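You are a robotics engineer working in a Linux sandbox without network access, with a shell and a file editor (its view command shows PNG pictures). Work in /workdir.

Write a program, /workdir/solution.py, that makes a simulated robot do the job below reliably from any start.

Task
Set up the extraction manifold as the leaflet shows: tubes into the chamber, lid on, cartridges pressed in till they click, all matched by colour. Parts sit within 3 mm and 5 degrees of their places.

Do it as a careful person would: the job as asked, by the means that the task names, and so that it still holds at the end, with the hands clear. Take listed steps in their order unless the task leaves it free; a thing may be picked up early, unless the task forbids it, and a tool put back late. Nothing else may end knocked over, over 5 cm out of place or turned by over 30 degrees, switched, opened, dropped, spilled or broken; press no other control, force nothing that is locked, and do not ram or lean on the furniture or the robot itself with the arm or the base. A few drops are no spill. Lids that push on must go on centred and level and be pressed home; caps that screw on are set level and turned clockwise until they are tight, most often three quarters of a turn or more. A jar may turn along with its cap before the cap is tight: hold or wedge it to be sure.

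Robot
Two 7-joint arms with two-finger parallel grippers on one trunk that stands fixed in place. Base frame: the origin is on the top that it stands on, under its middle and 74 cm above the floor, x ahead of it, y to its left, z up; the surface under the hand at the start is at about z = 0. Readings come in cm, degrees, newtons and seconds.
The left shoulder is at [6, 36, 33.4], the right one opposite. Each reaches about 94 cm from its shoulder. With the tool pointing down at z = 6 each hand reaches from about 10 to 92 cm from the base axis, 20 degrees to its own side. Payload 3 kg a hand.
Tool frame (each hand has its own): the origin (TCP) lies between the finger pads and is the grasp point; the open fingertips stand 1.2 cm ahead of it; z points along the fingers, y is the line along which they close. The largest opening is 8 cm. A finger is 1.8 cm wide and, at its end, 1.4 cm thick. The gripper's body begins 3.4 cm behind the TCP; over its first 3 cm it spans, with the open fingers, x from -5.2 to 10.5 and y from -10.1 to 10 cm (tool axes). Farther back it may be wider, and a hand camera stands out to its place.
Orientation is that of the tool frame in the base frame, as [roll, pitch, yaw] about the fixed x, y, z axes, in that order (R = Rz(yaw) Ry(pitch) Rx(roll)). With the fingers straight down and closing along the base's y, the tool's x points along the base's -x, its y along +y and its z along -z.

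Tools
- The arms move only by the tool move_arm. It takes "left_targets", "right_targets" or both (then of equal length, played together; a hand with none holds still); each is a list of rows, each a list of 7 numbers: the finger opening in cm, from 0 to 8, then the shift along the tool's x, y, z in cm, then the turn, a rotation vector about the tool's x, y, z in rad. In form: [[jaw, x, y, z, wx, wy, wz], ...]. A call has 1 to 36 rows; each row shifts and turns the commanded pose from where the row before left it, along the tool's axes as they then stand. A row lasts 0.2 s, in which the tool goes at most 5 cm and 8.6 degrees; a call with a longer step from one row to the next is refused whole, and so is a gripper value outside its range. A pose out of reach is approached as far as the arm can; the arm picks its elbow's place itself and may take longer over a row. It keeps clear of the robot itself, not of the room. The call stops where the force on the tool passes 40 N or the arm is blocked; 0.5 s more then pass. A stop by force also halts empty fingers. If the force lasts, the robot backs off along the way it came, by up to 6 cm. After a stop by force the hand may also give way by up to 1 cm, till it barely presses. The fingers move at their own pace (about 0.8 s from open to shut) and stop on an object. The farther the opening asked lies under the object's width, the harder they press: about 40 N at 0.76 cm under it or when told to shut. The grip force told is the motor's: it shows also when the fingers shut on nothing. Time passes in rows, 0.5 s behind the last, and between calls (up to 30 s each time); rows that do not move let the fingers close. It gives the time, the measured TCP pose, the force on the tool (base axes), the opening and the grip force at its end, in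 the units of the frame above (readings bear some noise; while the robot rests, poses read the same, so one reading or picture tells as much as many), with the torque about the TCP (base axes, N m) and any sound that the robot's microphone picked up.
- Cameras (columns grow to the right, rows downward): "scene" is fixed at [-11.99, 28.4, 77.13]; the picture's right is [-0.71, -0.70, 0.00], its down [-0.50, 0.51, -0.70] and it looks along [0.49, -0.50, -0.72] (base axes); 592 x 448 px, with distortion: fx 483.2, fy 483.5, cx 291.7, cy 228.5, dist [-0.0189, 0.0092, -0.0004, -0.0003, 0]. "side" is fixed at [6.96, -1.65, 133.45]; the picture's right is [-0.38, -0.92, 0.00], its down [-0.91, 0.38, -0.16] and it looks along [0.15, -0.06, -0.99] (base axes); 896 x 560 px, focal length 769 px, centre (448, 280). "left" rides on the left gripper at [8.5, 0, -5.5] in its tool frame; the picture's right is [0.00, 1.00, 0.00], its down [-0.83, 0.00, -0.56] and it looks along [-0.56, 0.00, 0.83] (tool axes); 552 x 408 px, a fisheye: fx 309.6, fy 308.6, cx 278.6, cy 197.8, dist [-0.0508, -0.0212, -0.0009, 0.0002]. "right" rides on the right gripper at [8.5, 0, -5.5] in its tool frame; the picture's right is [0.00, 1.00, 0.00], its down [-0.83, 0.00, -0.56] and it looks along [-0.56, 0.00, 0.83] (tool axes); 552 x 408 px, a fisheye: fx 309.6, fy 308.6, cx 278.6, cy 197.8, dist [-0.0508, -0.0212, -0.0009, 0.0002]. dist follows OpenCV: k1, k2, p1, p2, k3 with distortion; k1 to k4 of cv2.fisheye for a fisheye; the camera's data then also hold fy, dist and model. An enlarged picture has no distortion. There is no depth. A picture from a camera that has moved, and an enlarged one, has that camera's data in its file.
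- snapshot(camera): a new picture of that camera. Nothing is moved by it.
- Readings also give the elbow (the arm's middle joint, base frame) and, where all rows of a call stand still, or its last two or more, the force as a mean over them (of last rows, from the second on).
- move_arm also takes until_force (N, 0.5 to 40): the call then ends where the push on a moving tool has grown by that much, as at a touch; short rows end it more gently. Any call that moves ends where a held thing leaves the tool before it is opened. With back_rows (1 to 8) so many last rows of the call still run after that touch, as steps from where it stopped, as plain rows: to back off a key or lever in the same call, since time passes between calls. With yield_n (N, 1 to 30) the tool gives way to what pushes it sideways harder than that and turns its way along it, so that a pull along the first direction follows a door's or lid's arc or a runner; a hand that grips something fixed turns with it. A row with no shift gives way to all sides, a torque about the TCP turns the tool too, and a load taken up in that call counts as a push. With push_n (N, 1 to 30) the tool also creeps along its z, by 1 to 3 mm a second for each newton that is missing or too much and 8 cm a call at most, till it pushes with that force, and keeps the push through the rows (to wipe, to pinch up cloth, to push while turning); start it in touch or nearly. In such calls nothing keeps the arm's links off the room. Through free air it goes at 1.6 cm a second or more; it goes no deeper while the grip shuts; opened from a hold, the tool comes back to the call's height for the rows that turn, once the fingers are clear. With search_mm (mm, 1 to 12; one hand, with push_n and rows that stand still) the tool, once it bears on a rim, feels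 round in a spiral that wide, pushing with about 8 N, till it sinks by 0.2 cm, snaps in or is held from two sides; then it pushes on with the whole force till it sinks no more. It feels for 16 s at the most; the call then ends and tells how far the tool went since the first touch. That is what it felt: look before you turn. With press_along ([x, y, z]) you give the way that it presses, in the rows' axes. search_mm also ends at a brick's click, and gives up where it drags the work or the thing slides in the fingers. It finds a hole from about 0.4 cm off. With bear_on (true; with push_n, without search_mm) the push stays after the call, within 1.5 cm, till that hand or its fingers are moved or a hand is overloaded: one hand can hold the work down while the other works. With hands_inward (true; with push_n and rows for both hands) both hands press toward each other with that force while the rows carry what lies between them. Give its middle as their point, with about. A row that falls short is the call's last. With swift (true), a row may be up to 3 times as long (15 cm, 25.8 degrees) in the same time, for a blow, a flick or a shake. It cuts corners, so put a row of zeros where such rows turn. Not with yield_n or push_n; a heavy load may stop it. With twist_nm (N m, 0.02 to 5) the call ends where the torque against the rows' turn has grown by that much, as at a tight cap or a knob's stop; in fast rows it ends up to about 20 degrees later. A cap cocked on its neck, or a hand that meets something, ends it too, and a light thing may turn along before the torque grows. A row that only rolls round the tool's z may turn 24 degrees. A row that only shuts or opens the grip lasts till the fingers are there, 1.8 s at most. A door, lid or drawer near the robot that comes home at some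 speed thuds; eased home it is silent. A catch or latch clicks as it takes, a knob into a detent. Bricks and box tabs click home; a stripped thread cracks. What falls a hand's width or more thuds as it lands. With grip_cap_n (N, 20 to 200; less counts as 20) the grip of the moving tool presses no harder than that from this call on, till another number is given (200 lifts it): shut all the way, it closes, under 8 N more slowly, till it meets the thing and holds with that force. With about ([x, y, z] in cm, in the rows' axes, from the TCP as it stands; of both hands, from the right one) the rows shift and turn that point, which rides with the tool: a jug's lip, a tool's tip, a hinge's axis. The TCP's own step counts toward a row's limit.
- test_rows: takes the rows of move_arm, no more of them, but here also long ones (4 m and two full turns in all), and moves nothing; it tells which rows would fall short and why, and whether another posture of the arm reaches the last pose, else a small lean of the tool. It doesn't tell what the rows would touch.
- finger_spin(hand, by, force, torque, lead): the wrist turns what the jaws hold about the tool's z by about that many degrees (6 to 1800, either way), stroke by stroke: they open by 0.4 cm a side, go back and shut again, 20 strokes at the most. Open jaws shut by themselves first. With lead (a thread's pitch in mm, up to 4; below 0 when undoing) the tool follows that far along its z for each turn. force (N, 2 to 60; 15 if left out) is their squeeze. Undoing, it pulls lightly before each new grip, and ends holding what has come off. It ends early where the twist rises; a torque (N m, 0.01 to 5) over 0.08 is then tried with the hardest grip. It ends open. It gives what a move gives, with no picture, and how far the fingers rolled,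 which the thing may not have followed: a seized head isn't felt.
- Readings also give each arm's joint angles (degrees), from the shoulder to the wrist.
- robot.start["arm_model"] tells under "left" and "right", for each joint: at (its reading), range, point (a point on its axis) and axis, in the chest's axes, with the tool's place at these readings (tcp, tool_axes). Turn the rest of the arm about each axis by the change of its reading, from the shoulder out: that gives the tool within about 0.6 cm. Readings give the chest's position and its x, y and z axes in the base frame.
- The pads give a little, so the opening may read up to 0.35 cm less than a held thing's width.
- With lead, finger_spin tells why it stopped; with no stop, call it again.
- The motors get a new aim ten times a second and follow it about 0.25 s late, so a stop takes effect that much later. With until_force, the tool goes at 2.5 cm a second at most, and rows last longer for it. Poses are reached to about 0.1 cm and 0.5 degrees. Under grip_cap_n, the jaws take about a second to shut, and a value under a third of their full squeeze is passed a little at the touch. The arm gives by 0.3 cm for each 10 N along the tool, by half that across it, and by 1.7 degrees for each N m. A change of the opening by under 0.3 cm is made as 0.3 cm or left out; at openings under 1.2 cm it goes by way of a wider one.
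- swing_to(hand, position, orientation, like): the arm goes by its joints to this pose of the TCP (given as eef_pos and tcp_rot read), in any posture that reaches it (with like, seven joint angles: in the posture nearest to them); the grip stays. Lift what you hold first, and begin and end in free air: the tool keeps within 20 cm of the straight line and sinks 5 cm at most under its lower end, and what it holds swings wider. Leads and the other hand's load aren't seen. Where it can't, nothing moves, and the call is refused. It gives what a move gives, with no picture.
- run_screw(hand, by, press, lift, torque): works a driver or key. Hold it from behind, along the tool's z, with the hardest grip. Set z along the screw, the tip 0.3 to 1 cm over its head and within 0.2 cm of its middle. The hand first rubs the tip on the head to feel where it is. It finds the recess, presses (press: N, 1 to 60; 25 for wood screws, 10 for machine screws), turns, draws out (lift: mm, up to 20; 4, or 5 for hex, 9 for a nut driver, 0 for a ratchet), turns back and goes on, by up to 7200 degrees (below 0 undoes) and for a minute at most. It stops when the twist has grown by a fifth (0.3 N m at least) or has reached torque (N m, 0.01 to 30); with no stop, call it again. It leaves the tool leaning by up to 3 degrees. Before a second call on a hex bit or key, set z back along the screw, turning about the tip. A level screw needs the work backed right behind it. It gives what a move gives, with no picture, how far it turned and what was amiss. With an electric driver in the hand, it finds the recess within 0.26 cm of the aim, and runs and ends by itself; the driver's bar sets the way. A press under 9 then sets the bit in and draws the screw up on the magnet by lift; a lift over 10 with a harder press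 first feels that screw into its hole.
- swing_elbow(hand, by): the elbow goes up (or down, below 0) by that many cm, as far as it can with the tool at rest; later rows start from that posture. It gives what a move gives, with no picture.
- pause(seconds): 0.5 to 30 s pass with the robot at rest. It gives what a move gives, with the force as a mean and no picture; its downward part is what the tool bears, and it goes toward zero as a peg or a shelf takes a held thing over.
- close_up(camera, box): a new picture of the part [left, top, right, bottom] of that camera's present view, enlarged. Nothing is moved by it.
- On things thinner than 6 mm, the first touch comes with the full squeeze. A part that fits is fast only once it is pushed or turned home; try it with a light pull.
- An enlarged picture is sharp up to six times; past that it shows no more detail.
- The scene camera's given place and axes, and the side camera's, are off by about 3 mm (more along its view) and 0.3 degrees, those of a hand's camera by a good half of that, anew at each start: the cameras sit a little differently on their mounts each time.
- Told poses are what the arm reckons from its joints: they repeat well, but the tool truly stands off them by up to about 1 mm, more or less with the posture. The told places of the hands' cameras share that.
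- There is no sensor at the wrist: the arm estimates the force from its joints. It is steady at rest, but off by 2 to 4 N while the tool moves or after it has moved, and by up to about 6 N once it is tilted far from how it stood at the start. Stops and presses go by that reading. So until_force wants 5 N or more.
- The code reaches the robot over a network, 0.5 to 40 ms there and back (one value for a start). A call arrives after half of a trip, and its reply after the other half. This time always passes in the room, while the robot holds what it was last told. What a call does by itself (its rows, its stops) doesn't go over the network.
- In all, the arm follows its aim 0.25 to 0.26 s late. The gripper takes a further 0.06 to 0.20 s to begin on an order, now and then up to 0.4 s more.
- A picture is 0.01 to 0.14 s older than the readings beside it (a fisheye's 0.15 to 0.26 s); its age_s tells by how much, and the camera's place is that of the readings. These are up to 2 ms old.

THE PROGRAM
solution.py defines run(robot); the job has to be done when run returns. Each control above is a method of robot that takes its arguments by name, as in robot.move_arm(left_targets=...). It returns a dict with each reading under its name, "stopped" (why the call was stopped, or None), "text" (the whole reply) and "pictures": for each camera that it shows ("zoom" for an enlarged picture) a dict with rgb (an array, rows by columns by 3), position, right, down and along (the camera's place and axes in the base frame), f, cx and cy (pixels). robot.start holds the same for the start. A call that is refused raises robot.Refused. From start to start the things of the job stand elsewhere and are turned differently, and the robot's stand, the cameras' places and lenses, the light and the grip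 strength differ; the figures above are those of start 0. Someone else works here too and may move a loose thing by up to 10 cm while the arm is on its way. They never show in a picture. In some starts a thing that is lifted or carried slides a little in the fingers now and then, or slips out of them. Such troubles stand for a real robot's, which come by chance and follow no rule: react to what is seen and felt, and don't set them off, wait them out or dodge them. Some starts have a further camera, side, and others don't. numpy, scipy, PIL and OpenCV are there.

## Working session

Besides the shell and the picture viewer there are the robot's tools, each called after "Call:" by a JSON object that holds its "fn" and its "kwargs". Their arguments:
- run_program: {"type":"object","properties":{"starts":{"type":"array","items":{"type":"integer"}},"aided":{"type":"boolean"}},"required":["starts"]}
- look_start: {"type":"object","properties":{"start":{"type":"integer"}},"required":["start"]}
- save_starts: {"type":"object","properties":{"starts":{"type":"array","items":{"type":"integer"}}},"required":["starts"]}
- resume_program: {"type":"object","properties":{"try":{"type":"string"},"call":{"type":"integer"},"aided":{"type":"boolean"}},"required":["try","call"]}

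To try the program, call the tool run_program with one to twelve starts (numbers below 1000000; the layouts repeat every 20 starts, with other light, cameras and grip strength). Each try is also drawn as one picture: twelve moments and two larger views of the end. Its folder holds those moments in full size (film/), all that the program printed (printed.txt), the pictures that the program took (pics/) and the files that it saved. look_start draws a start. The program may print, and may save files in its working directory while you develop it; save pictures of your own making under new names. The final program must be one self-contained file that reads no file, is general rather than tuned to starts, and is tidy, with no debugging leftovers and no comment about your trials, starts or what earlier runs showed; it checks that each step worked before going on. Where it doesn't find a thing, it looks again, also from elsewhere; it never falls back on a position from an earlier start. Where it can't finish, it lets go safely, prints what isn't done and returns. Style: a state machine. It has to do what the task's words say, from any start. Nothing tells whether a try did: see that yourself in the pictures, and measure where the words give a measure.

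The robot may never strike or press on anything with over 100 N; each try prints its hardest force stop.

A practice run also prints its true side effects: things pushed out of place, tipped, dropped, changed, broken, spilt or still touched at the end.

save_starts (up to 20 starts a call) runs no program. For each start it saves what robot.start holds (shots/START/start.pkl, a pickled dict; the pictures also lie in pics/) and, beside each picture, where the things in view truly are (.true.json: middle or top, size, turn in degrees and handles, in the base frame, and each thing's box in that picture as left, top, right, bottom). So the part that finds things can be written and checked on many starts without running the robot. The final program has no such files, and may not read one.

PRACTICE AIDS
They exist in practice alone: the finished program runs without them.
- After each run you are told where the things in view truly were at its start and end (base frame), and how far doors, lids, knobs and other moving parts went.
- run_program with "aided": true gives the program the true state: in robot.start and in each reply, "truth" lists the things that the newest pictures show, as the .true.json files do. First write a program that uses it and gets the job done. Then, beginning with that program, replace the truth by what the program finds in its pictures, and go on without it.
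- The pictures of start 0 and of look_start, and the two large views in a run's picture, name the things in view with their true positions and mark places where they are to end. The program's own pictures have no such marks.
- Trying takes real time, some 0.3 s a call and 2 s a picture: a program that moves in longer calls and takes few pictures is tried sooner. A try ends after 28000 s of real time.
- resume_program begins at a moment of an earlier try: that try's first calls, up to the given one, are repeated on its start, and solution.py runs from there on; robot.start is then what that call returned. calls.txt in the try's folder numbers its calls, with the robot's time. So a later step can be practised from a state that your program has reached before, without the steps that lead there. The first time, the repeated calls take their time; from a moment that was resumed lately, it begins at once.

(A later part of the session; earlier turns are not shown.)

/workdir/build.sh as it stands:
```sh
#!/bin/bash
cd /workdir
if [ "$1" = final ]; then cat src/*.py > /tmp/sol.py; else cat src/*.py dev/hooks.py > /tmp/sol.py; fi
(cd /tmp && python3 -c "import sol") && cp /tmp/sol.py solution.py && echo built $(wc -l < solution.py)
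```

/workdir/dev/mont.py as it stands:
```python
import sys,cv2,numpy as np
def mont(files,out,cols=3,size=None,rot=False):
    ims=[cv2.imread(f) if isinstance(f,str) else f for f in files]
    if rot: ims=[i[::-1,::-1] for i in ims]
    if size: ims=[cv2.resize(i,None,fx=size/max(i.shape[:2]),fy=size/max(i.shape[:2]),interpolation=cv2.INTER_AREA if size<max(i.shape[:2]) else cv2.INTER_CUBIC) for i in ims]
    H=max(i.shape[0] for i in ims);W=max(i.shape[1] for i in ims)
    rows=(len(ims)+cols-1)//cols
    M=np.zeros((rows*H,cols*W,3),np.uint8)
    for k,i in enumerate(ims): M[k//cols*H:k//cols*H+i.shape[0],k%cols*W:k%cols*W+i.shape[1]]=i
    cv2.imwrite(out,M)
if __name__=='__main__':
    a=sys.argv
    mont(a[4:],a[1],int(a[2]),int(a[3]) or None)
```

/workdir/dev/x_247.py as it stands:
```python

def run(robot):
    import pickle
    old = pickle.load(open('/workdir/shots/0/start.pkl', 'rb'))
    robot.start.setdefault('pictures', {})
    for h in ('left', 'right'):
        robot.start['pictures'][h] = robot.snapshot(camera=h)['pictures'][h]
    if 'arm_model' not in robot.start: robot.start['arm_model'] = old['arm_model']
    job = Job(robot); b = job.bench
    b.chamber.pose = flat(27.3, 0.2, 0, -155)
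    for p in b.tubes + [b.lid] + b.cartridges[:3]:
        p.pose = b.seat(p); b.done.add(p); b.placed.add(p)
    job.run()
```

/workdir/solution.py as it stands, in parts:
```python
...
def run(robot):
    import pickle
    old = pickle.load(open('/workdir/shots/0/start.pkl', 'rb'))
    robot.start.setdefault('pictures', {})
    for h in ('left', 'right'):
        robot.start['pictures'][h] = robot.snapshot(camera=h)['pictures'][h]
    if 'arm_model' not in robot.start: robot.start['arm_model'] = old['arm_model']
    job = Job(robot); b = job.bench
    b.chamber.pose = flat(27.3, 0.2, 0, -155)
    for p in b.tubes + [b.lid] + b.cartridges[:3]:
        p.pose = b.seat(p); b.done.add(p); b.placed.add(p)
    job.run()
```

```bash
cd /workdir && grep -nE "^==|TROUBLE|pick |CRASH|stopped" runs/055_start247/log.txt | cut -c1-200 | head -50
```

```text
1:== PREPARE  #0 real 870
6:== SURVEY  #4 real 873
290:== CHOOSE  #36 real 927
291:!! TROUBLE choose the red cartridge cannot be reached
292:== RECOVER red cartridge #36 real 930
297:== SURVEY red cartridge #39 real 944
329:== CHOOSE red cartridge #67 real 990
330:  pick red cartridge right tilt 90 depth 5.4 open 2.3 regrip False [30.70 5.88 11.74|z 0.156 -0.476 -0.87|yaw 22.0]
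331:== INSPECT red cartridge #67 real 996
346:  pick red cartridge right tilt 90 depth 5.4 open 2.3 regrip False [30.82 5.86 11.90|z 0.142 -0.481 -0.87|yaw 20.2]
347:== FETCH red cartridge #76 real 1023
358:   #82 t1232 r  n7 {'until_force': 9} [30.88  5.93 12.1 ] F [1.2, 1.4, 1.9] w 2.28  stopped in row 7 (right hand): the force on the tool changed by as much as was asked; the commanded pose now l 
363:== CHOOSE red cartridge #86 real 1043
364:== HAND_OVER red cartridge #86 real 1043
375:== CHOOSE red cartridge #100 real 1072
376:== ALIGN red cartridge #100 real 1072
387:== FEEL red cartridge #109 real 1106
390:   #111 t1289 l  n28 {'until_force': 10} [32.86  2.23 18.52] F [-0.1, 1.5, 0.0] w 1.54  stopped in row 16 (left hand): the force on the tool changed by as much as was asked; the commanded pose now
394:   #113 t1292 l  n21 {'until_force': 10} [33.03  2.63 18.49] F [0.1, 0.4, -0.5] w 1.54  stopped in row 9 (left hand): the force on the tool changed by as much as was asked; the commanded pose now 
398:   #115 t1296 l  n20 {'until_force': 10} [32.93  2.67 18.19] F [0.7, -0.5, 0.5] w 1.52  stopped in row 14 (left hand): the force on the tool changed by as much as was asked; the commanded pose now
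400:== PRESS red cartridge #115 real 1131
407:   #118 t1304 l  n22 {'until_force': 20} [32.99  2.57 17.46] F [0.9, -0.2, 0.2] w 1.47  stopped in row 22 (left hand): the force on the tool changed by as much as was asked; the commanded pose now
408:== PRESS red cartridge #118 real 1146
410:== LET_GO red cartridge #118 real 1146
414:== WITHDRAW red cartridge #121 real 1148
419:== CHECK red cartridge #125 real 1152
427:== STRAIGHTEN red cartridge #132 real 1157
440:== LET_GO red cartridge #141 real 1169
444:== WITHDRAW red cartridge #144 real 1171
449:== CHECK red cartridge #148 real 1175
457:== CHOOSE red cartridge #155 real 1180
458:== FINISH red cartridge #155 real 1180
```

View /workdir/runs/055_start247/film.png

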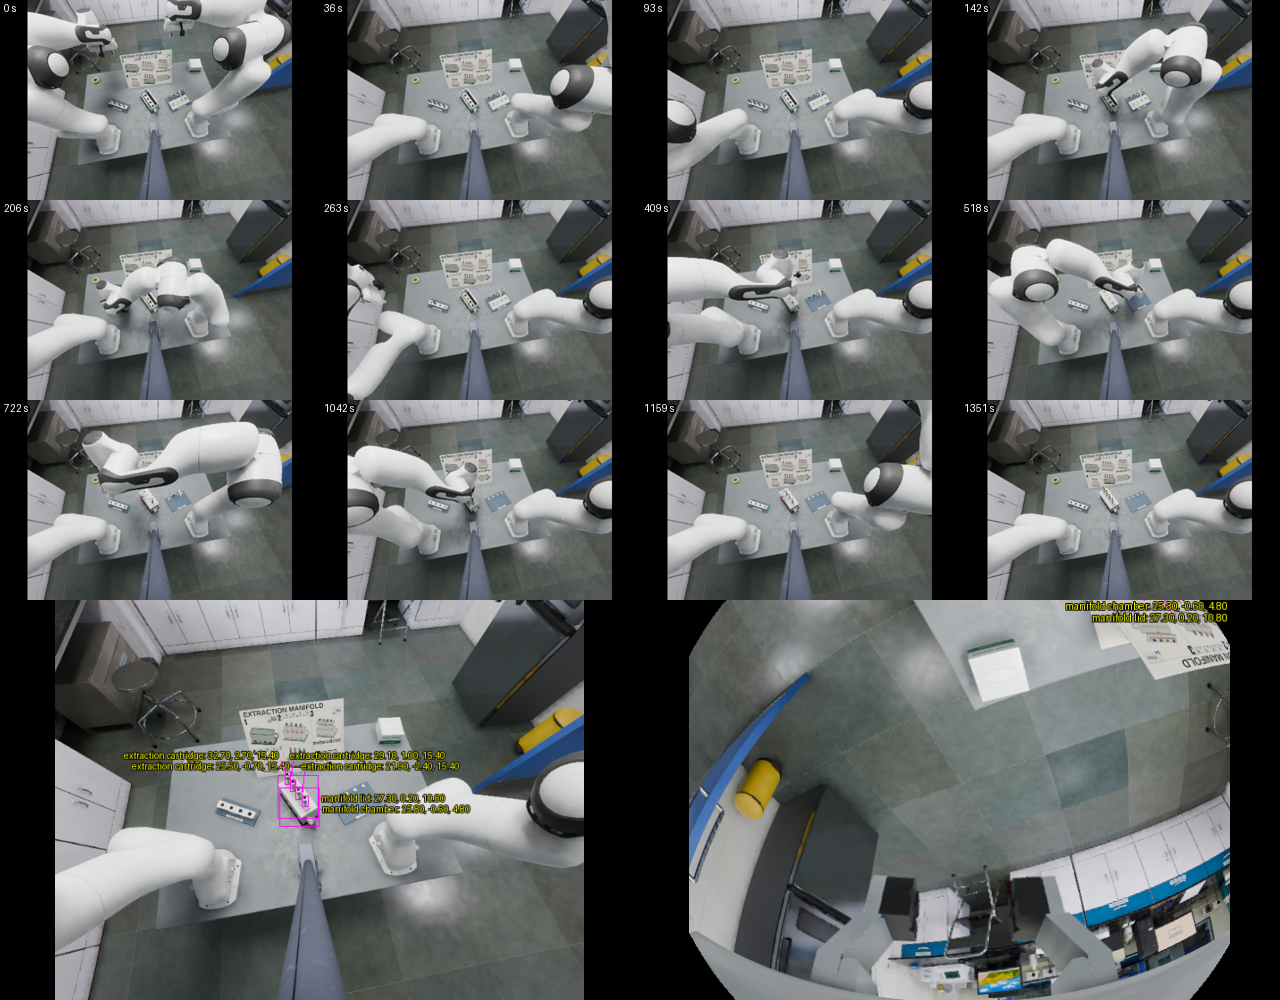

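```bash
cd /workdir && sed 's/flat(27.3, 0.2, 0, -155)/flat(31.1, -2.4, 0, 123.9)/; s/b.cartridges\[:3\]/b.cartridges[1:]/' dev/x_247.py > dev/x_246.py && ./build.sh && cat dev/x_246.py >> solution.py && tail -n 6 solution.py && sed -n 533,537p runs/054_start246/calls.txt
```

```text
built 2147
    if 'arm_model' not in robot.start: robot.start['arm_model'] = old['arm_model']
    job = Job(robot); b = job.bench
    b.chamber.pose = flat(31.1, -2.4, 0, 123.9)
    for p in b.tubes + [b.lid] + b.cartridges[1:]:
        p.pose = b.seat(p); b.done.add(p); b.placed.add(p)
    job.run()
533 1049.8 s close_up
534 1054.5 s move_arm
535 1059.1 s move_arm
536 1062.6 s move_arm
537 1064.0 s swing_elbow
```

Call:
{"fn": "resume_program", "kwargs": {"try": "054_start246", "call": 535, "aided": true}}

```text
start 246: the program ran to its end; ended at 1808 s after 352 calls; force stops 0; side effects: none; picture: runs/056_start246/film.png
truly, at the start (base frame, cm): manifold chamber middle [30.2, -1.0, 4.8], turned 124.0 degrees; collection tube middle [29.8, 32.2, 4.6], turned -77.0 degrees; collection tube middle [30.8, 27.9, 4.6], turned -77.0 degrees; collection tube middle [31.8, 23.6, 4.6], turned -77.0 degrees; collection tube middle [32.7, 19.3, 4.6], turned -77.0 degrees; manifold lid middle [24.0, -25.6, 2.6], turned -88.0 degrees; extraction cartridge middle [31.3, -18.9, 4.7], turned -90.0 degrees; extraction cartridge middle [33.7, -21.6, 1.4], turned -63.0 degrees; extraction cartridge middle [34.5, -28.5, 1.2], turned -25.0 degrees; extraction cartridge middle [32.2, -37.0, 1.2], turned -121.0 degrees; manifold leaflet middle [53.1, 5.7, 13.3], turned -87.0 degrees; cartridge holder middle [26.1, -25.5, 1.0], turned -90.0 degrees; label tape roll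 middle [59.0, 49.0, 1.0], turned -90.0 degrees; lens wipe box middle [59.0, -51.0, 3.5], turned -97.0 degrees; collection tube holder middle [31.3, 25.7, 1.7], turned -77.0 degrees
truly, at the end (base frame, cm): manifold chamber middle [30.2, -1.0, 4.8], turned 124.0 degrees; collection tube middle [30.1, -0.7, 4.8], turned -90.0 degrees; collection tube middle [34.6, -7.4, 4.8], turned -133.0 degrees; collection tube middle [27.8, 2.6, 4.8], turned -13.0 degrees; collection tube middle [32.3, -4.1, 4.8], turned -88.0 degrees; manifold lid middle [31.1, -2.4, 10.8], turned 124.0 degrees; extraction cartridge middle [40.2, 1.3, 0.9], turned -158.0 degrees; extraction cartridge middle [30.0, -0.7, 15.4], turned 26.0 degrees; extraction cartridge middle [32.3, -4.0, 15.4], turned 105.0 degrees; extraction cartridge middle [34.5, -7.4, 15.4], turned -85.0 degrees
choose: the blue cartridge cannot be reached
choose: the blue cartridge cannot be reached
choose: the blue cartridge cannot be reached
choose: the blue cartridge cannot be reached
choose: the blue cartridge cannot be reached
choose: the blue cartridge cannot be reached
choose: the blue cartridge cannot be reached
choose: the blue cartridge cannot be reached
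choose: the blue cartridge cannot be reached
choose: the blue cartridge cannot be reached
choose: the blue cartridge cannot be reached
Not done: blue cartridge.
```

```bash
cd /workdir && awk 'length>100' src/*.py; ./build.sh final && cp solution.py dev/final_v3.py && tail -n 5 solution.py && grep -nE "open\(|pickle|truth|import " solution.py; python3 -m pyflakes solution.py 2>&1 | head
```

```text
built 2048
        return State.END


def run(robot):
    Job(robot).run()
6:import collections
7:import contextlib
8:import enum
9:import functools
10:import itertools
12:import cv2
13:import numpy as np
14:from scipy.ndimage import gaussian_filter1d
15:from scipy.spatial.transform import Rotation
python3.13: No module named pyflakes
```

Call:
{"fn": "run_program", "kwargs": {"starts": [229,230,231,232,233,234,235,236,237,238,239,248]}}

```text
start 229: the program ran to its end; ended at 819 s after 482 calls; force stops 0; side effects: none; picture: runs/057_start229/film.png
truly, at the start (base frame, cm): manifold chamber middle [29.7, -5.2, 4.8], turned -23.0 degrees; collection tube middle [32.3, 23.0, 4.6], turned -118.0 degrees; collection tube middle [30.2, 19.1, 4.6], turned -118.0 degrees; collection tube middle [28.1, 15.2, 4.6], turned -118.0 degrees; collection tube middle [26.1, 11.4, 4.6], turned -118.0 degrees; manifold lid middle [23.3, -28.8, 2.6], turned -72.0 degrees; extraction cartridge middle [27.8, -20.5, 4.7], turned -72.0 degrees; extraction cartridge middle [29.9, -22.3, 1.6], turned 88.0 degrees; extraction cartridge middle [30.5, -28.8, 4.7], turned -72.0 degrees; extraction cartridge middle [31.9, -33.0, 4.7], turned -72.0 degrees; manifold leaflet middle [54.7, -13.6, 13.3], turned -94.0 degrees; cartridge holder middle [24.9, -28.3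, 1.0], turned -72.0 degrees; lens wipe box middle [59.0, -56.0, 3.5], turned -97.0 degrees; collection tube holder middle [29.2, 17.2, 1.7], turned -118.0 degrees
truly, at the end (base frame, cm): manifold chamber middle [29.7, -5.3, 4.8], turned -23.0 degrees; collection tube middle [29.9, -5.4, 4.8], turned -97.0 degrees; collection tube middle [22.6, -2.2, 4.8], turned -67.0 degrees; collection tube middle [33.6, -6.9, 4.8], turned -157.0 degrees; collection tube middle [26.3, -3.8, 4.8], turned -97.0 degrees; manifold lid middle [28.1, -4.5, 10.8], turned -23.0 degrees; extraction cartridge middle [33.6, -6.9, 15.4], turned -93.0 degrees; extraction cartridge middle [29.9, -5.3, 15.4], turned -21.0 degrees; extraction cartridge middle [26.2, -3.7, 15.4], turned 30.0 degrees; extraction cartridge middle [22.6, -2.2, 15.4], turned 44.0 degrees
The manifold is set up.

start 230: the program ran to its end; ended at 1203 s after 717 calls; force stops 0; side effects: none; picture: runs/057_start230/film.png
truly, at the start (base frame, cm): manifold chamber middle [34.3, -4.5, 4.8], turned 88.0 degrees; collection tube middle [29.3, 28.8, 4.6], turned -54.0 degrees; collection tube middle [31.9, 25.2, 4.6], turned -54.0 degrees; collection tube middle [34.5, 21.7, 4.6], turned -54.0 degrees; collection tube middle [37.0, 18.1, 4.6], turned -54.0 degrees; manifold lid middle [27.6, -29.9, 2.6], turned -89.0 degrees; extraction cartridge middle [34.3, -23.2, 4.7], turned -89.0 degrees; extraction cartridge middle [35.9, -29.6, 1.5], turned -66.0 degrees; extraction cartridge middle [34.4, -32.0, 4.7], turned -89.0 degrees; extraction cartridge middle [34.5, -36.4, 4.7], turned -89.0 degrees; manifold leaflet middle [59.9, -9.7, 13.3], turned -98.0 degrees; lens wipe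 box middle [64.0, -56.0, 3.5], turned -97.0 degrees; cartridge holder middle [29.2, -29.9, 1.0], turned -89.0 degrees; collection tube holder middle [33.2, 23.4, 1.7], turned -54.0 degrees; label tape roll middle [64.0, 44.0, 1.0], turned -90.0 degrees
truly, at the end (base frame, cm): manifold chamber middle [34.4, -4.5, 4.8], turned 88.0 degrees; collection tube middle [34.4, -4.3, 4.8], turned -108.0 degrees; collection tube middle [34.0, -12.3, 4.8], turned 35.0 degrees; collection tube middle [34.5, -0.3, 4.8], turned -56.0 degrees; collection tube middle [34.2, -8.3, 4.8], turned -35.0 degrees; manifold lid middle [34.3, -6.2, 10.8], turned 88.0 degrees; extraction cartridge middle [34.5, -0.2, 15.4], turned 168.0 degrees; extraction cartridge middle [34.3, -4.2, 15.4], turned -24.0 degrees; extraction cartridge middle [34.2, -8.2, 15.4], turned -40.0 degrees; extraction cartridge middle [34.0, -12.2, 15.4], turned -138.0 degrees
fetch: the green cartridge slipped out of the fingers
hand_over: the green cartridge slipped out of the fingers
The manifold is set up.

start 231: the program ran to its end; ended at 712 s after 444 calls; force stops 0; side effects: none; picture: runs/057_start231/film.png
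truly, at the start (base frame, cm): manifold chamber middle [22.5, -8.8, 4.8], turned -160.0 degrees; collection tube middle [23.4, 17.9, 4.6], turned -94.0 degrees; collection tube middle [23.2, 13.5, 4.6], turned -94.0 degrees; collection tube middle [22.9, 9.2, 4.6], turned -94.0 degrees; collection tube middle [22.6, 4.8, 4.6], turned -94.0 degrees; manifold lid middle [24.9, -37.9, 2.6], turned -99.0 degrees; extraction cartridge middle [32.7, -32.5, 4.7], turned -99.0 degrees; extraction cartridge middle [32.0, -36.8, 4.7], turned -99.0 degrees; extraction cartridge middle [31.3, -41.1, 4.7], turned -99.0 degrees; extraction cartridge middle [30.6, -45.5, 4.7], turned -99.0 degrees; manifold leaflet middle [57.7, -16.1, 13.3], turned -90.0 degrees; lens wipe box middle [59.0, -61.0, 3.5], turned -97.0 degrees; cartridge holder middle [26.5, -38.1, 1.0], turned -99.0 degrees
truly, at the end (base frame, cm): manifold chamber middle [22.5, -8.8, 4.8], turned -160.0 degrees; collection tube middle [22.3, -8.9, 4.8], turned -58.0 degrees; collection tube middle [29.7, -6.2, 4.8], turned -117.0 degrees; collection tube middle [18.5, -10.2, 4.8], turned -14.0 degrees; collection tube middle [26.0, -7.5, 4.8], turned -89.0 degrees; manifold lid middle [24.1, -8.3, 10.8], turned -160.0 degrees; extraction cartridge middle [18.5, -10.4, 15.4], turned -77.0 degrees; extraction cartridge middle [22.2, -9.0, 15.4], turned -129.0 degrees; extraction cartridge middle [26.0, -7.6, 15.4], turned -92.0 degrees; extraction cartridge middle [29.6, -6.2, 15.4], turned -92.0 degrees
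The manifold is set up.

start 232: the program ran to its end; ended at 712 s after 441 calls; force stops 0; side effects: none; picture: runs/057_start232/film.png
truly, at the start (base frame, cm): manifold chamber middle [27.9, -0.1, 4.8], turned 50.0 degrees; collection tube middle [27.7, 32.8, 4.6], turned -113.0 degrees; collection tube middle [26.0, 28.8, 4.6], turned -113.0 degrees; collection tube middle [24.2, 24.7, 4.6], turned -113.0 degrees; collection tube middle [22.5, 20.7, 4.6], turned -113.0 degrees; manifold lid middle [23.7, -25.6, 2.6], turned -95.0 degrees; extraction cartridge middle [31.0, -19.5, 4.7], turned -95.0 degrees; extraction cartridge middle [30.6, -23.9, 4.7], turned -95.0 degrees; extraction cartridge middle [30.3, -28.3, 4.7], turned -95.0 degrees; extraction cartridge middle [36.2, -35.1, 0.9], turned 160.0 degrees; manifold leaflet middle [54.5, -2.8, 13.3], turned -98.0 degrees; lens wipe box middle [59.0, -51.0, 3.5], turned -97.0 degrees; label tape roll middle [59.0, 49.0, 1.0], turned -90.0 degrees
truly, at the end (base frame, cm): manifold chamber middle [27.9, -0.1, 4.8], turned 50.0 degrees; collection tube middle [28.0, 0.1, 4.8], turned -153.0 degrees; collection tube middle [22.8, -6.0, 4.8], turned -93.0 degrees; collection tube middle [30.6, 3.2, 4.8], turned -169.0 degrees; collection tube middle [25.5, -2.9, 4.8], turned -93.0 degrees; manifold lid middle [26.7, -1.5, 10.8], turned 50.0 degrees; extraction cartridge middle [30.6, 3.1, 15.4], turned -75.0 degrees; extraction cartridge middle [28.0, 0.1, 15.4], turned -96.0 degrees; extraction cartridge middle [25.4, -3.0, 15.4], turned -78.0 degrees; extraction cartridge middle [22.8, -6.0, 15.4], turned 155.0 degrees
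The manifold is set up.

start 233: the program ran to its end; ended at 631 s after 408 calls; force stops 0; side effects: none; picture: runs/057_start233/film.png
truly, at the start (base frame, cm): manifold chamber middle [30.9, 5.1, 4.8], turned -138.0 degrees; collection tube middle [24.4, 37.1, 4.6], turned -68.0 degrees; collection tube middle [26.0, 33.0, 4.6], turned -68.0 degrees; collection tube middle [27.6, 29.0, 4.6], turned -68.0 degrees; collection tube middle [29.2, 24.9, 4.6], turned -68.0 degrees; manifold lid middle [22.7, -19.7, 2.6], turned -101.0 degrees; extraction cartridge middle [30.6, -14.5, 4.7], turned -101.0 degrees; extraction cartridge middle [29.8, -18.8, 4.7], turned -101.0 degrees; extraction cartridge middle [28.9, -23.1, 4.7], turned -101.0 degrees; extraction cartridge middle [28.1, -27.5, 4.7], turned -101.0 degrees; manifold leaflet middle [55.5, 10.3, 13.3], turned -93.0 degrees; collection tube holder middle [26.8, 31.0, 1.7], turned -68.0 degrees; lens wipe box middle [59.0, -46.0, 3.5], turned -97.0 degrees; label tape roll middle [59.0, 54.0, 1.0], turned -90.0 degrees
truly, at the end (base frame, cm): manifold chamber middle [30.9, 5.1, 4.8], turned -138.0 degrees; collection tube middle [30.7, 4.9, 4.8], turned -87.0 degrees; collection tube middle [36.6, 10.3, 4.8], turned 19.0 degrees; collection tube middle [27.7, 2.2, 4.8], turned -131.0 degrees; collection tube middle [33.7, 7.6, 4.8], turned -27.0 degrees; manifold lid middle [32.1, 6.3, 10.8], turned -138.0 degrees; extraction cartridge middle [27.7, 2.3, 15.4], turned -40.0 degrees; extraction cartridge middle [30.6, 4.9, 15.4], turned -121.0 degrees; extraction cartridge middle [33.6, 7.6, 15.4], turned -70.0 degrees; extraction cartridge middle [36.5, 10.3,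 15.4], turned -114.0 degrees
The manifold is set up.

start 234: the program ran to its end; ended at 735 s after 451 calls; force stops 0; side effects: none; picture: runs/057_start234/film.png
truly, at the start (base frame, cm): manifold chamber middle [27.9, -3.2, 4.8], turned 162.0 degrees; collection tube middle [32.8, 31.4, 4.6], turned -123.0 degrees; collection tube middle [30.5, 27.7, 4.6], turned -123.0 degrees; collection tube middle [28.1, 24.0, 4.6], turned -123.0 degrees; collection tube middle [25.7, 20.3, 4.6], turned -123.0 degrees; manifold lid middle [22.2, -24.6, 2.6], turned -85.0 degrees; extraction cartridge middle [28.4, -17.5, 4.7], turned -85.0 degrees; extraction cartridge middle [28.8, -21.9, 4.7], turned -85.0 degrees; extraction cartridge middle [29.1, -26.3, 4.7], turned -85.0 degrees; extraction cartridge middle [29.5, -30.6, 4.7], turned -85.0 degrees; manifold leaflet middle [55.8, -2.7, 13.3], turned -90.0 degrees; collection tube holder middle [29.3, 25.8, 1.7], turned -123.0 degrees; lens wipe box middle [59.0, -51.0, 3.5], turned -97.0 degrees; label tape roll middle [59.0, 49.0, 1.0], turned -90.0 degrees; cartridge holder middle [23.8, -24.5, 1.0], turned -85.0 degrees
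truly, at the end (base frame, cm): manifold chamber middle [27.9, -3.2, 4.8], turned 162.0 degrees; collection tube middle [27.7, -3.1, 4.8], turned -81.0 degrees; collection tube middle [35.3, -5.6, 4.8], turned -141.0 degrees; collection tube middle [23.9, -1.9, 4.8], turned -155.0 degrees; collection tube middle [31.6, -4.4, 4.8], turned -126.0 degrees; manifold lid middle [29.6, -3.7, 10.8], turned 162.0 degrees; extraction cartridge middle [23.9, -1.8, 15.4], turned -91.0 degrees; extraction cartridge middle [27.7, -3.0, 15.4], turned -50.0 degrees; extraction cartridge middle [31.5, -4.3, 15.4], turned -159.0 degrees; extraction cartridge middle [35.3, -5.5, 15.4], turned -46.0 degrees
The manifold is set up.

start 235: the program ran to its end; ended at 787 s after 474 calls; force stops 0; side effects: none; picture: runs/057_start235/film.png
truly, at the start (base frame, cm): manifold chamber middle [24.7, 8.0, 4.8], turned -97.0 degrees; collection tube middle [26.8, 40.3, 4.6], turned -108.0 degrees; collection tube middle [25.4, 36.1, 4.6], turned -108.0 degrees; collection tube middle [24.0, 32.0, 4.6], turned -108.0 degrees; collection tube middle [22.6, 27.8, 4.6], turned -108.0 degrees; manifold lid middle [22.7, -15.5, 2.6], turned -89.0 degrees; extraction cartridge middle [29.4, -8.8, 4.7], turned -89.0 degrees; extraction cartridge middle [29.5, -13.2, 4.7], turned -89.0 degrees; extraction cartridge middle [30.5, -19.3, 1.6], turned -46.0 degrees; extraction cartridge middle [29.5, -27.2, 1.2], turned -118.0 degrees; manifold leaflet middle [49.4, -1.5, 13.3], turned -85.0 degrees; collection tube holder middle [24.7, 34.1, 1.7], turned -108.0 degrees; cartridge holder middle [24.3, -15.4, 1.0], turned -89.0 degrees
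truly, at the end (base frame, cm): manifold chamber middle [24.7, 8.0, 4.8], turned -97.0 degrees; collection tube middle [24.7, 7.7, 4.8], turned -84.0 degrees; collection tube middle [25.6, 15.6, 4.8], turned -54.0 degrees; collection tube middle [24.2, 3.7, 4.8], turned 139.0 degrees; collection tube middle [25.1, 11.7, 4.8], turned -83.0 degrees; manifold lid middle [24.9, 9.7, 10.8], turned -97.0 degrees; extraction cartridge middle [24.2, 3.7, 15.4], turned -147.0 degrees; extraction cartridge middle [24.7, 7.7, 15.4], turned -72.0 degrees; extraction cartridge middle [25.2, 11.7, 15.4], turned 60.0 degrees; extraction cartridge middle [25.6, 15.7, 15.4], turned 87.0 degrees
The manifold is set up.

start 236: the program ran to its end; ended at 810 s after 493 calls; force stops 0; side effects: none; picture: runs/057_start236/film.png
truly, at the start (base frame, cm): manifold chamber middle [24.0, -3.1, 4.8], turned 171.0 degrees; collection tube middle [27.5, 29.1, 4.6], turned -109.0 degrees; collection tube middle [26.0, 24.9, 4.6], turned -109.0 degrees; collection tube middle [24.6, 20.8, 4.6], turned -109.0 degrees; collection tube middle [23.1, 16.6, 4.6], turned -109.0 degrees; manifold lid middle [23.1, -30.6, 2.6], turned 82.0 degrees; extraction cartridge middle [30.5, -25.0, 1.6], turned 162.0 degrees; extraction cartridge middle [31.3, -30.9, 4.7], turned -97.0 degrees; extraction cartridge middle [30.7, -35.2, 4.7], turned -97.0 degrees; extraction cartridge middle [30.2, -39.6, 4.7], turned -97.0 degrees; manifold leaflet middle [53.9, -2.7, 13.3], turned -93.0 degrees; lens wipe box middle [59.0, -56.0, 3.5], turned -97.0 degrees; cartridge holder middle [25.8, -32.4, 1.0], turned -97.0 degrees
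truly, at the end (base frame, cm): manifold chamber middle [24.0, -3.2, 4.8], turned 171.0 degrees; collection tube middle [23.7, -3.1, 4.8], turned -87.0 degrees; collection tube middle [31.6, -4.3, 4.8], turned -147.0 degrees; collection tube middle [19.7, -2.5, 4.8], turned -116.0 degrees; collection tube middle [27.6, -3.7, 4.8], turned -102.0 degrees; manifold lid middle [25.7, -3.4, 10.8], turned 171.0 degrees; extraction cartridge middle [19.8, -2.4, 15.4], turned -166.0 degrees; extraction cartridge middle [23.7, -3.1, 15.4], turned -91.0 degrees; extraction cartridge middle [27.7, -3.7, 15.4], turned -166.0 degrees; extraction cartridge middle [31.6, -4.3, 15.4], turned -121.0 degrees
The manifold is set up.

start 237: the program ran to its end; ended at 687 s after 435 calls; force stops 0; side effects: none; picture: runs/057_start237/film.png
truly, at the start (base frame, cm): manifold chamber middle [30.7, -2.7, 4.8], turned 21.0 degrees; collection tube middle [28.0, 29.0, 4.6], turned -67.0 degrees; collection tube middle [29.7, 25.0, 4.6], turned -67.0 degrees; collection tube middle [31.5, 20.9, 4.6], turned -67.0 degrees; collection tube middle [33.2, 16.9, 4.6], turned -67.0 degrees; manifold lid middle [27.2, -27.5, 2.6], turned -87.0 degrees; extraction cartridge middle [33.6, -20.5, 4.7], turned -87.0 degrees; extraction cartridge middle [33.8, -24.9, 4.7], turned -87.0 degrees; extraction cartridge middle [34.1, -29.3, 4.7], turned -87.0 degrees; extraction cartridge middle [34.7, -37.3, 1.6], turned -103.0 degrees; manifold leaflet middle [60.0, 3.4, 13.3], turned -85.0 degrees; lens wipe box middle [64.0, -56.0, 3.5], turned -97.0 degrees; cartridge holder middle [28.8, -27.4, 1.0], turned -87.0 degrees; label tape roll middle [64.0, 44.0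, 1.0], turned -90.0 degrees; collection tube holder middle [30.6, 23.0, 1.7], turned -67.0 degrees
truly, at the end (base frame, cm): manifold chamber middle [30.7, -2.7, 4.8], turned 21.0 degrees; collection tube middle [30.9, -2.7, 4.8], turned -46.0 degrees; collection tube middle [23.5, -5.5, 4.8], turned -46.0 degrees; collection tube middle [34.7, -1.2, 4.8], turned -118.0 degrees; collection tube middle [27.3, -4.1, 4.8], turned -56.0 degrees; manifold lid middle [29.1, -3.4, 10.8], turned 21.0 degrees; extraction cartridge middle [34.7, -1.2, 15.4], turned -76.0 degrees; extraction cartridge middle [31.0, -2.7, 15.4], turned 162.0 degrees; extraction cartridge middle [27.3, -4.1, 15.4], turned -76.0 degrees; extraction cartridge middle [23.5, -5.5, 15.4], turned 179.0 degrees
The manifold is set up.

start 238: the program ran to its end; ended at 1056 s after 594 calls; force stops 0; side effects: none; picture: runs/057_start238/film.png
truly, at the start (base frame, cm): manifold chamber middle [26.1, 0.6, 4.8], turned 86.0 degrees; collection tube middle [28.0, 34.1, 4.6], turned -83.0 degrees; collection tube middle [28.6, 29.7, 4.6], turned -83.0 degrees; collection tube middle [29.1, 25.4, 4.6], turned -83.0 degrees; collection tube middle [29.7, 21.0, 4.6], turned -83.0 degrees; manifold lid middle [25.1, -26.3, 2.6], turned -84.0 degrees; extraction cartridge middle [32.2, -16.6, 1.6], turned 54.0 degrees; extraction cartridge middle [33.0, -20.4, 1.5], turned 108.0 degrees; extraction cartridge middle [32.1, -27.8, 4.7], turned -84.0 degrees; extraction cartridge middle [33.5, -37.8, 0.9], turned -65.0 degrees; manifold leaflet middle [52.4, -4.0, 13.3], turned -91.0 degrees; collection tube holder middle [28.8, 27.6, 1.7], turned -83.0 degrees; label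 tape roll middle [59.0, 49.0, 1.0], turned -90.0 degrees; cartridge holder middle [26.7, -26.1, 1.0], turned -84.0 degrees; lens wipe box middle [59.0, -51.0, 3.5], turned -97.0 degrees
truly, at the end (base frame, cm): manifold chamber middle [26.2, 0.6, 4.8], turned 86.0 degrees; collection tube middle [26.2, 0.8, 4.8], turned -56.0 degrees; collection tube middle [25.6, -7.2, 4.8], turned -165.0 degrees; collection tube middle [26.4, 4.8, 4.8], turned -56.0 degrees; collection tube middle [25.9, -3.2, 4.8], turned -117.0 degrees; manifold lid middle [26.0, -1.2, 10.8], turned 86.0 degrees; extraction cartridge middle [26.4, 4.7, 15.4], turned -124.0 degrees; extraction cartridge middle [26.1, 0.8, 15.4], turned -116.0 degrees; extraction cartridge middle [25.9, -3.2, 15.4], turned -102.0 degrees; extraction cartridge middle [25.7, -7.1, 15.4], turned -68.0 degrees
The manifold is set up.

start 239: the program ran to its end; ended at 779 s after 460 calls; force stops 0; side effects: none; picture: runs/057_start239/film.png
truly, at the start (base frame, cm): manifold chamber middle [27.6, 4.5, 4.8], turned -32.0 degrees; collection tube middle [27.0, 38.5, 4.6], turned -94.0 degrees; collection tube middle [26.7, 34.1, 4.6], turned -94.0 degrees; collection tube middle [26.4, 29.7, 4.6], turned -94.0 degrees; collection tube middle [26.2, 25.3, 4.6], turned -94.0 degrees; manifold lid middle [22.6, -19.7, 2.6], turned -95.0 degrees; extraction cartridge middle [31.7, -8.1, 0.9], turned 97.0 degrees; extraction cartridge middle [29.6, -18.1, 4.7], turned -95.0 degrees; extraction cartridge middle [29.1, -22.5, 4.7], turned -95.0 degrees; extraction cartridge middle [29.7, -29.3, 1.6], turned -7.0 degrees; manifold leaflet middle [54.7, 5.0, 13.3], turned -91.0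 degrees; label tape roll middle [59.0, 54.0, 1.0], turned -90.0 degrees; cartridge holder middle [24.2, -19.8, 1.0], turned -95.0 degrees; lens wipe box middle [59.0, -46.0, 3.5], turned -97.0 degrees; collection tube holder middle [26.6, 31.9, 1.7], turned -94.0 degrees
truly, at the end (base frame, cm): manifold chamber middle [27.6, 4.5, 4.8], turned -32.0 degrees; collection tube middle [27.8, 4.3, 4.8], turned -80.0 degrees; collection tube middle [21.0, 8.6, 4.8], turned -79.0 degrees; collection tube middle [31.3, 2.2, 4.8], turned -66.0 degrees; collection tube middle [24.4, 6.5, 4.8], turned -140.0 degrees; manifold lid middle [26.1, 5.5, 10.8], turned -32.0 degrees; extraction cartridge middle [31.2, 2.3, 15.4], turned -54.0 degrees; extraction cartridge middle [27.8, 4.4, 15.4], turned -159.0 degrees; extraction cartridge middle [24.4, 6.5, 15.4], turned -99.0 degrees; extraction cartridge middle [21.0, 8.6, 15.4], turned 163.0 degrees
The manifold is set up.

start 248: the program ran to its end; ended at 719 s after 448 calls; force stops 0; side effects: none; picture: runs/057_start248/film.png
truly, at the start (base frame, cm): manifold chamber middle [32.2, 3.8, 4.8], turned 162.0 degrees; collection tube middle [34.4, 29.9, 4.6], turned -116.0 degrees; collection tube middle [32.5, 25.9, 4.6], turned -116.0 degrees; collection tube middle [30.6, 22.0, 4.6], turned -116.0 degrees; collection tube middle [28.7, 18.0, 4.6], turned -116.0 degrees; manifold lid middle [28.1, -20.5, 2.6], turned -86.0 degrees; extraction cartridge middle [34.4, -13.4, 4.7], turned -86.0 degrees; extraction cartridge middle [34.7, -17.8, 4.7], turned -86.0 degrees; extraction cartridge middle [35.0, -22.2, 4.7], turned -86.0 degrees; extraction cartridge middle [35.4, -26.6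, 4.7], turned -86.0 degrees; manifold leaflet middle [58.0, -2.3, 13.3], turned -97.0 degrees; collection tube holder middle [31.5, 24.0, 1.7], turned -116.0 degrees; label tape roll middle [64.0, 54.0, 1.0], turned -90.0 degrees; cartridge holder middle [29.7, -20.4, 1.0], turned -86.0 degrees; lens wipe box middle [64.0, -46.0, 3.5], turned -97.0 degrees
truly, at the end (base frame, cm): manifold chamber middle [32.2, 3.8, 4.8], turned 162.0 degrees; collection tube middle [31.9, 3.8, 4.8], turned -89.0 degrees; collection tube middle [39.6, 1.4, 4.8], turned -150.0 degrees; collection tube middle [28.2, 5.0, 4.8], turned -133.0 degrees; collection tube middle [35.8, 2.7, 4.8], turned -91.0 degrees; manifold lid middle [33.9, 3.2, 10.8], turned 162.0 degrees; extraction cartridge middle [28.1, 5.1, 15.4], turned -115.0 degrees; extraction cartridge middle [31.9, 3.8, 15.4], turned -55.0 degrees; extraction cartridge middle [35.8, 2.6, 15.4], turned -146.0 degrees; extraction cartridge middle [39.5, 1.4, 15.4], turned -53.0 degrees
The manifold is set up.
```

View /workdir/runs/057_start230/film.png

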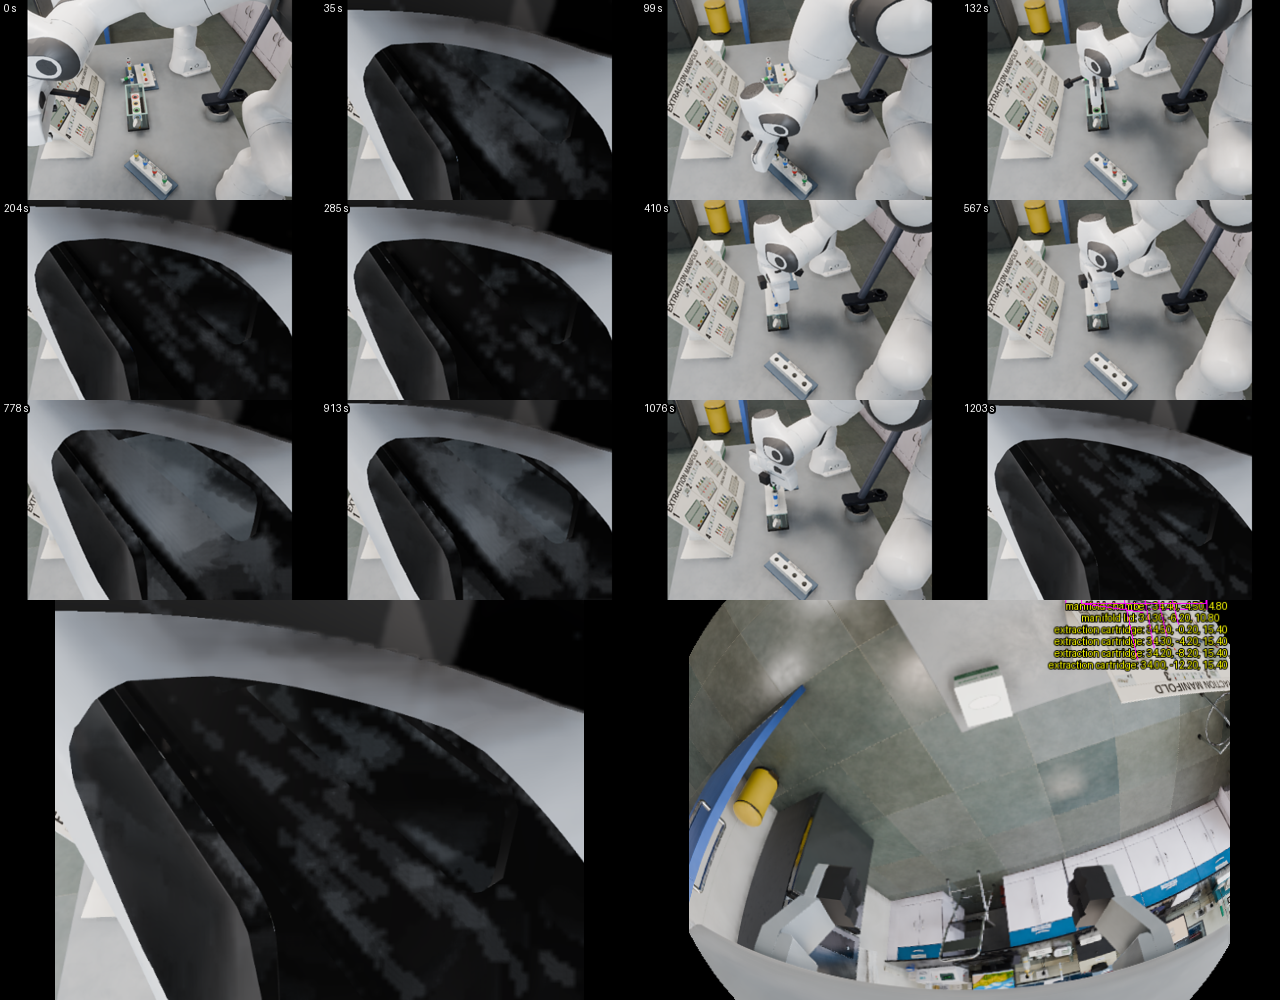

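```bash
cd /workdir && cmp solution.py dev/final_v3.py && echo same && ls runs/057_start230 runs/057_start230/pics | head -20; ls runs/057_start230/pics | tail -n 4
```

```text
same
runs/057_start230:
calls.txt
film
film.png
pics
printed.txt
solution.py

runs/057_start230/pics:
000_left.json
000_left.png
000_right.json
000_right.png
000_scene.json
000_scene.png
000_side.json
000_side.png
013_zoom.json
013_zoom.png
014_zoom.json
767_zoom.json
767_zoom.png
770_zoom.json
770_zoom.png
```

```bash
cd /workdir && cat > dev/lastzoom.py <<'E'
import sys,glob,re;sys.path.insert(0,'/workdir/dev')
from mont import mont
fs=[max(glob.glob(d+'/pics/*_zoom.png'),key=lambda f:int(re.findall(r'(\d+)_zoom',f)[0])) for d in sorted(glob.glob(f'/workdir/runs/{sys.argv[1]}_*'))]
mont(fs,'/tmp/a.png',4,390,rot=True)
E
python3 dev/lastzoom.py 057
```

```text
(no output)
```

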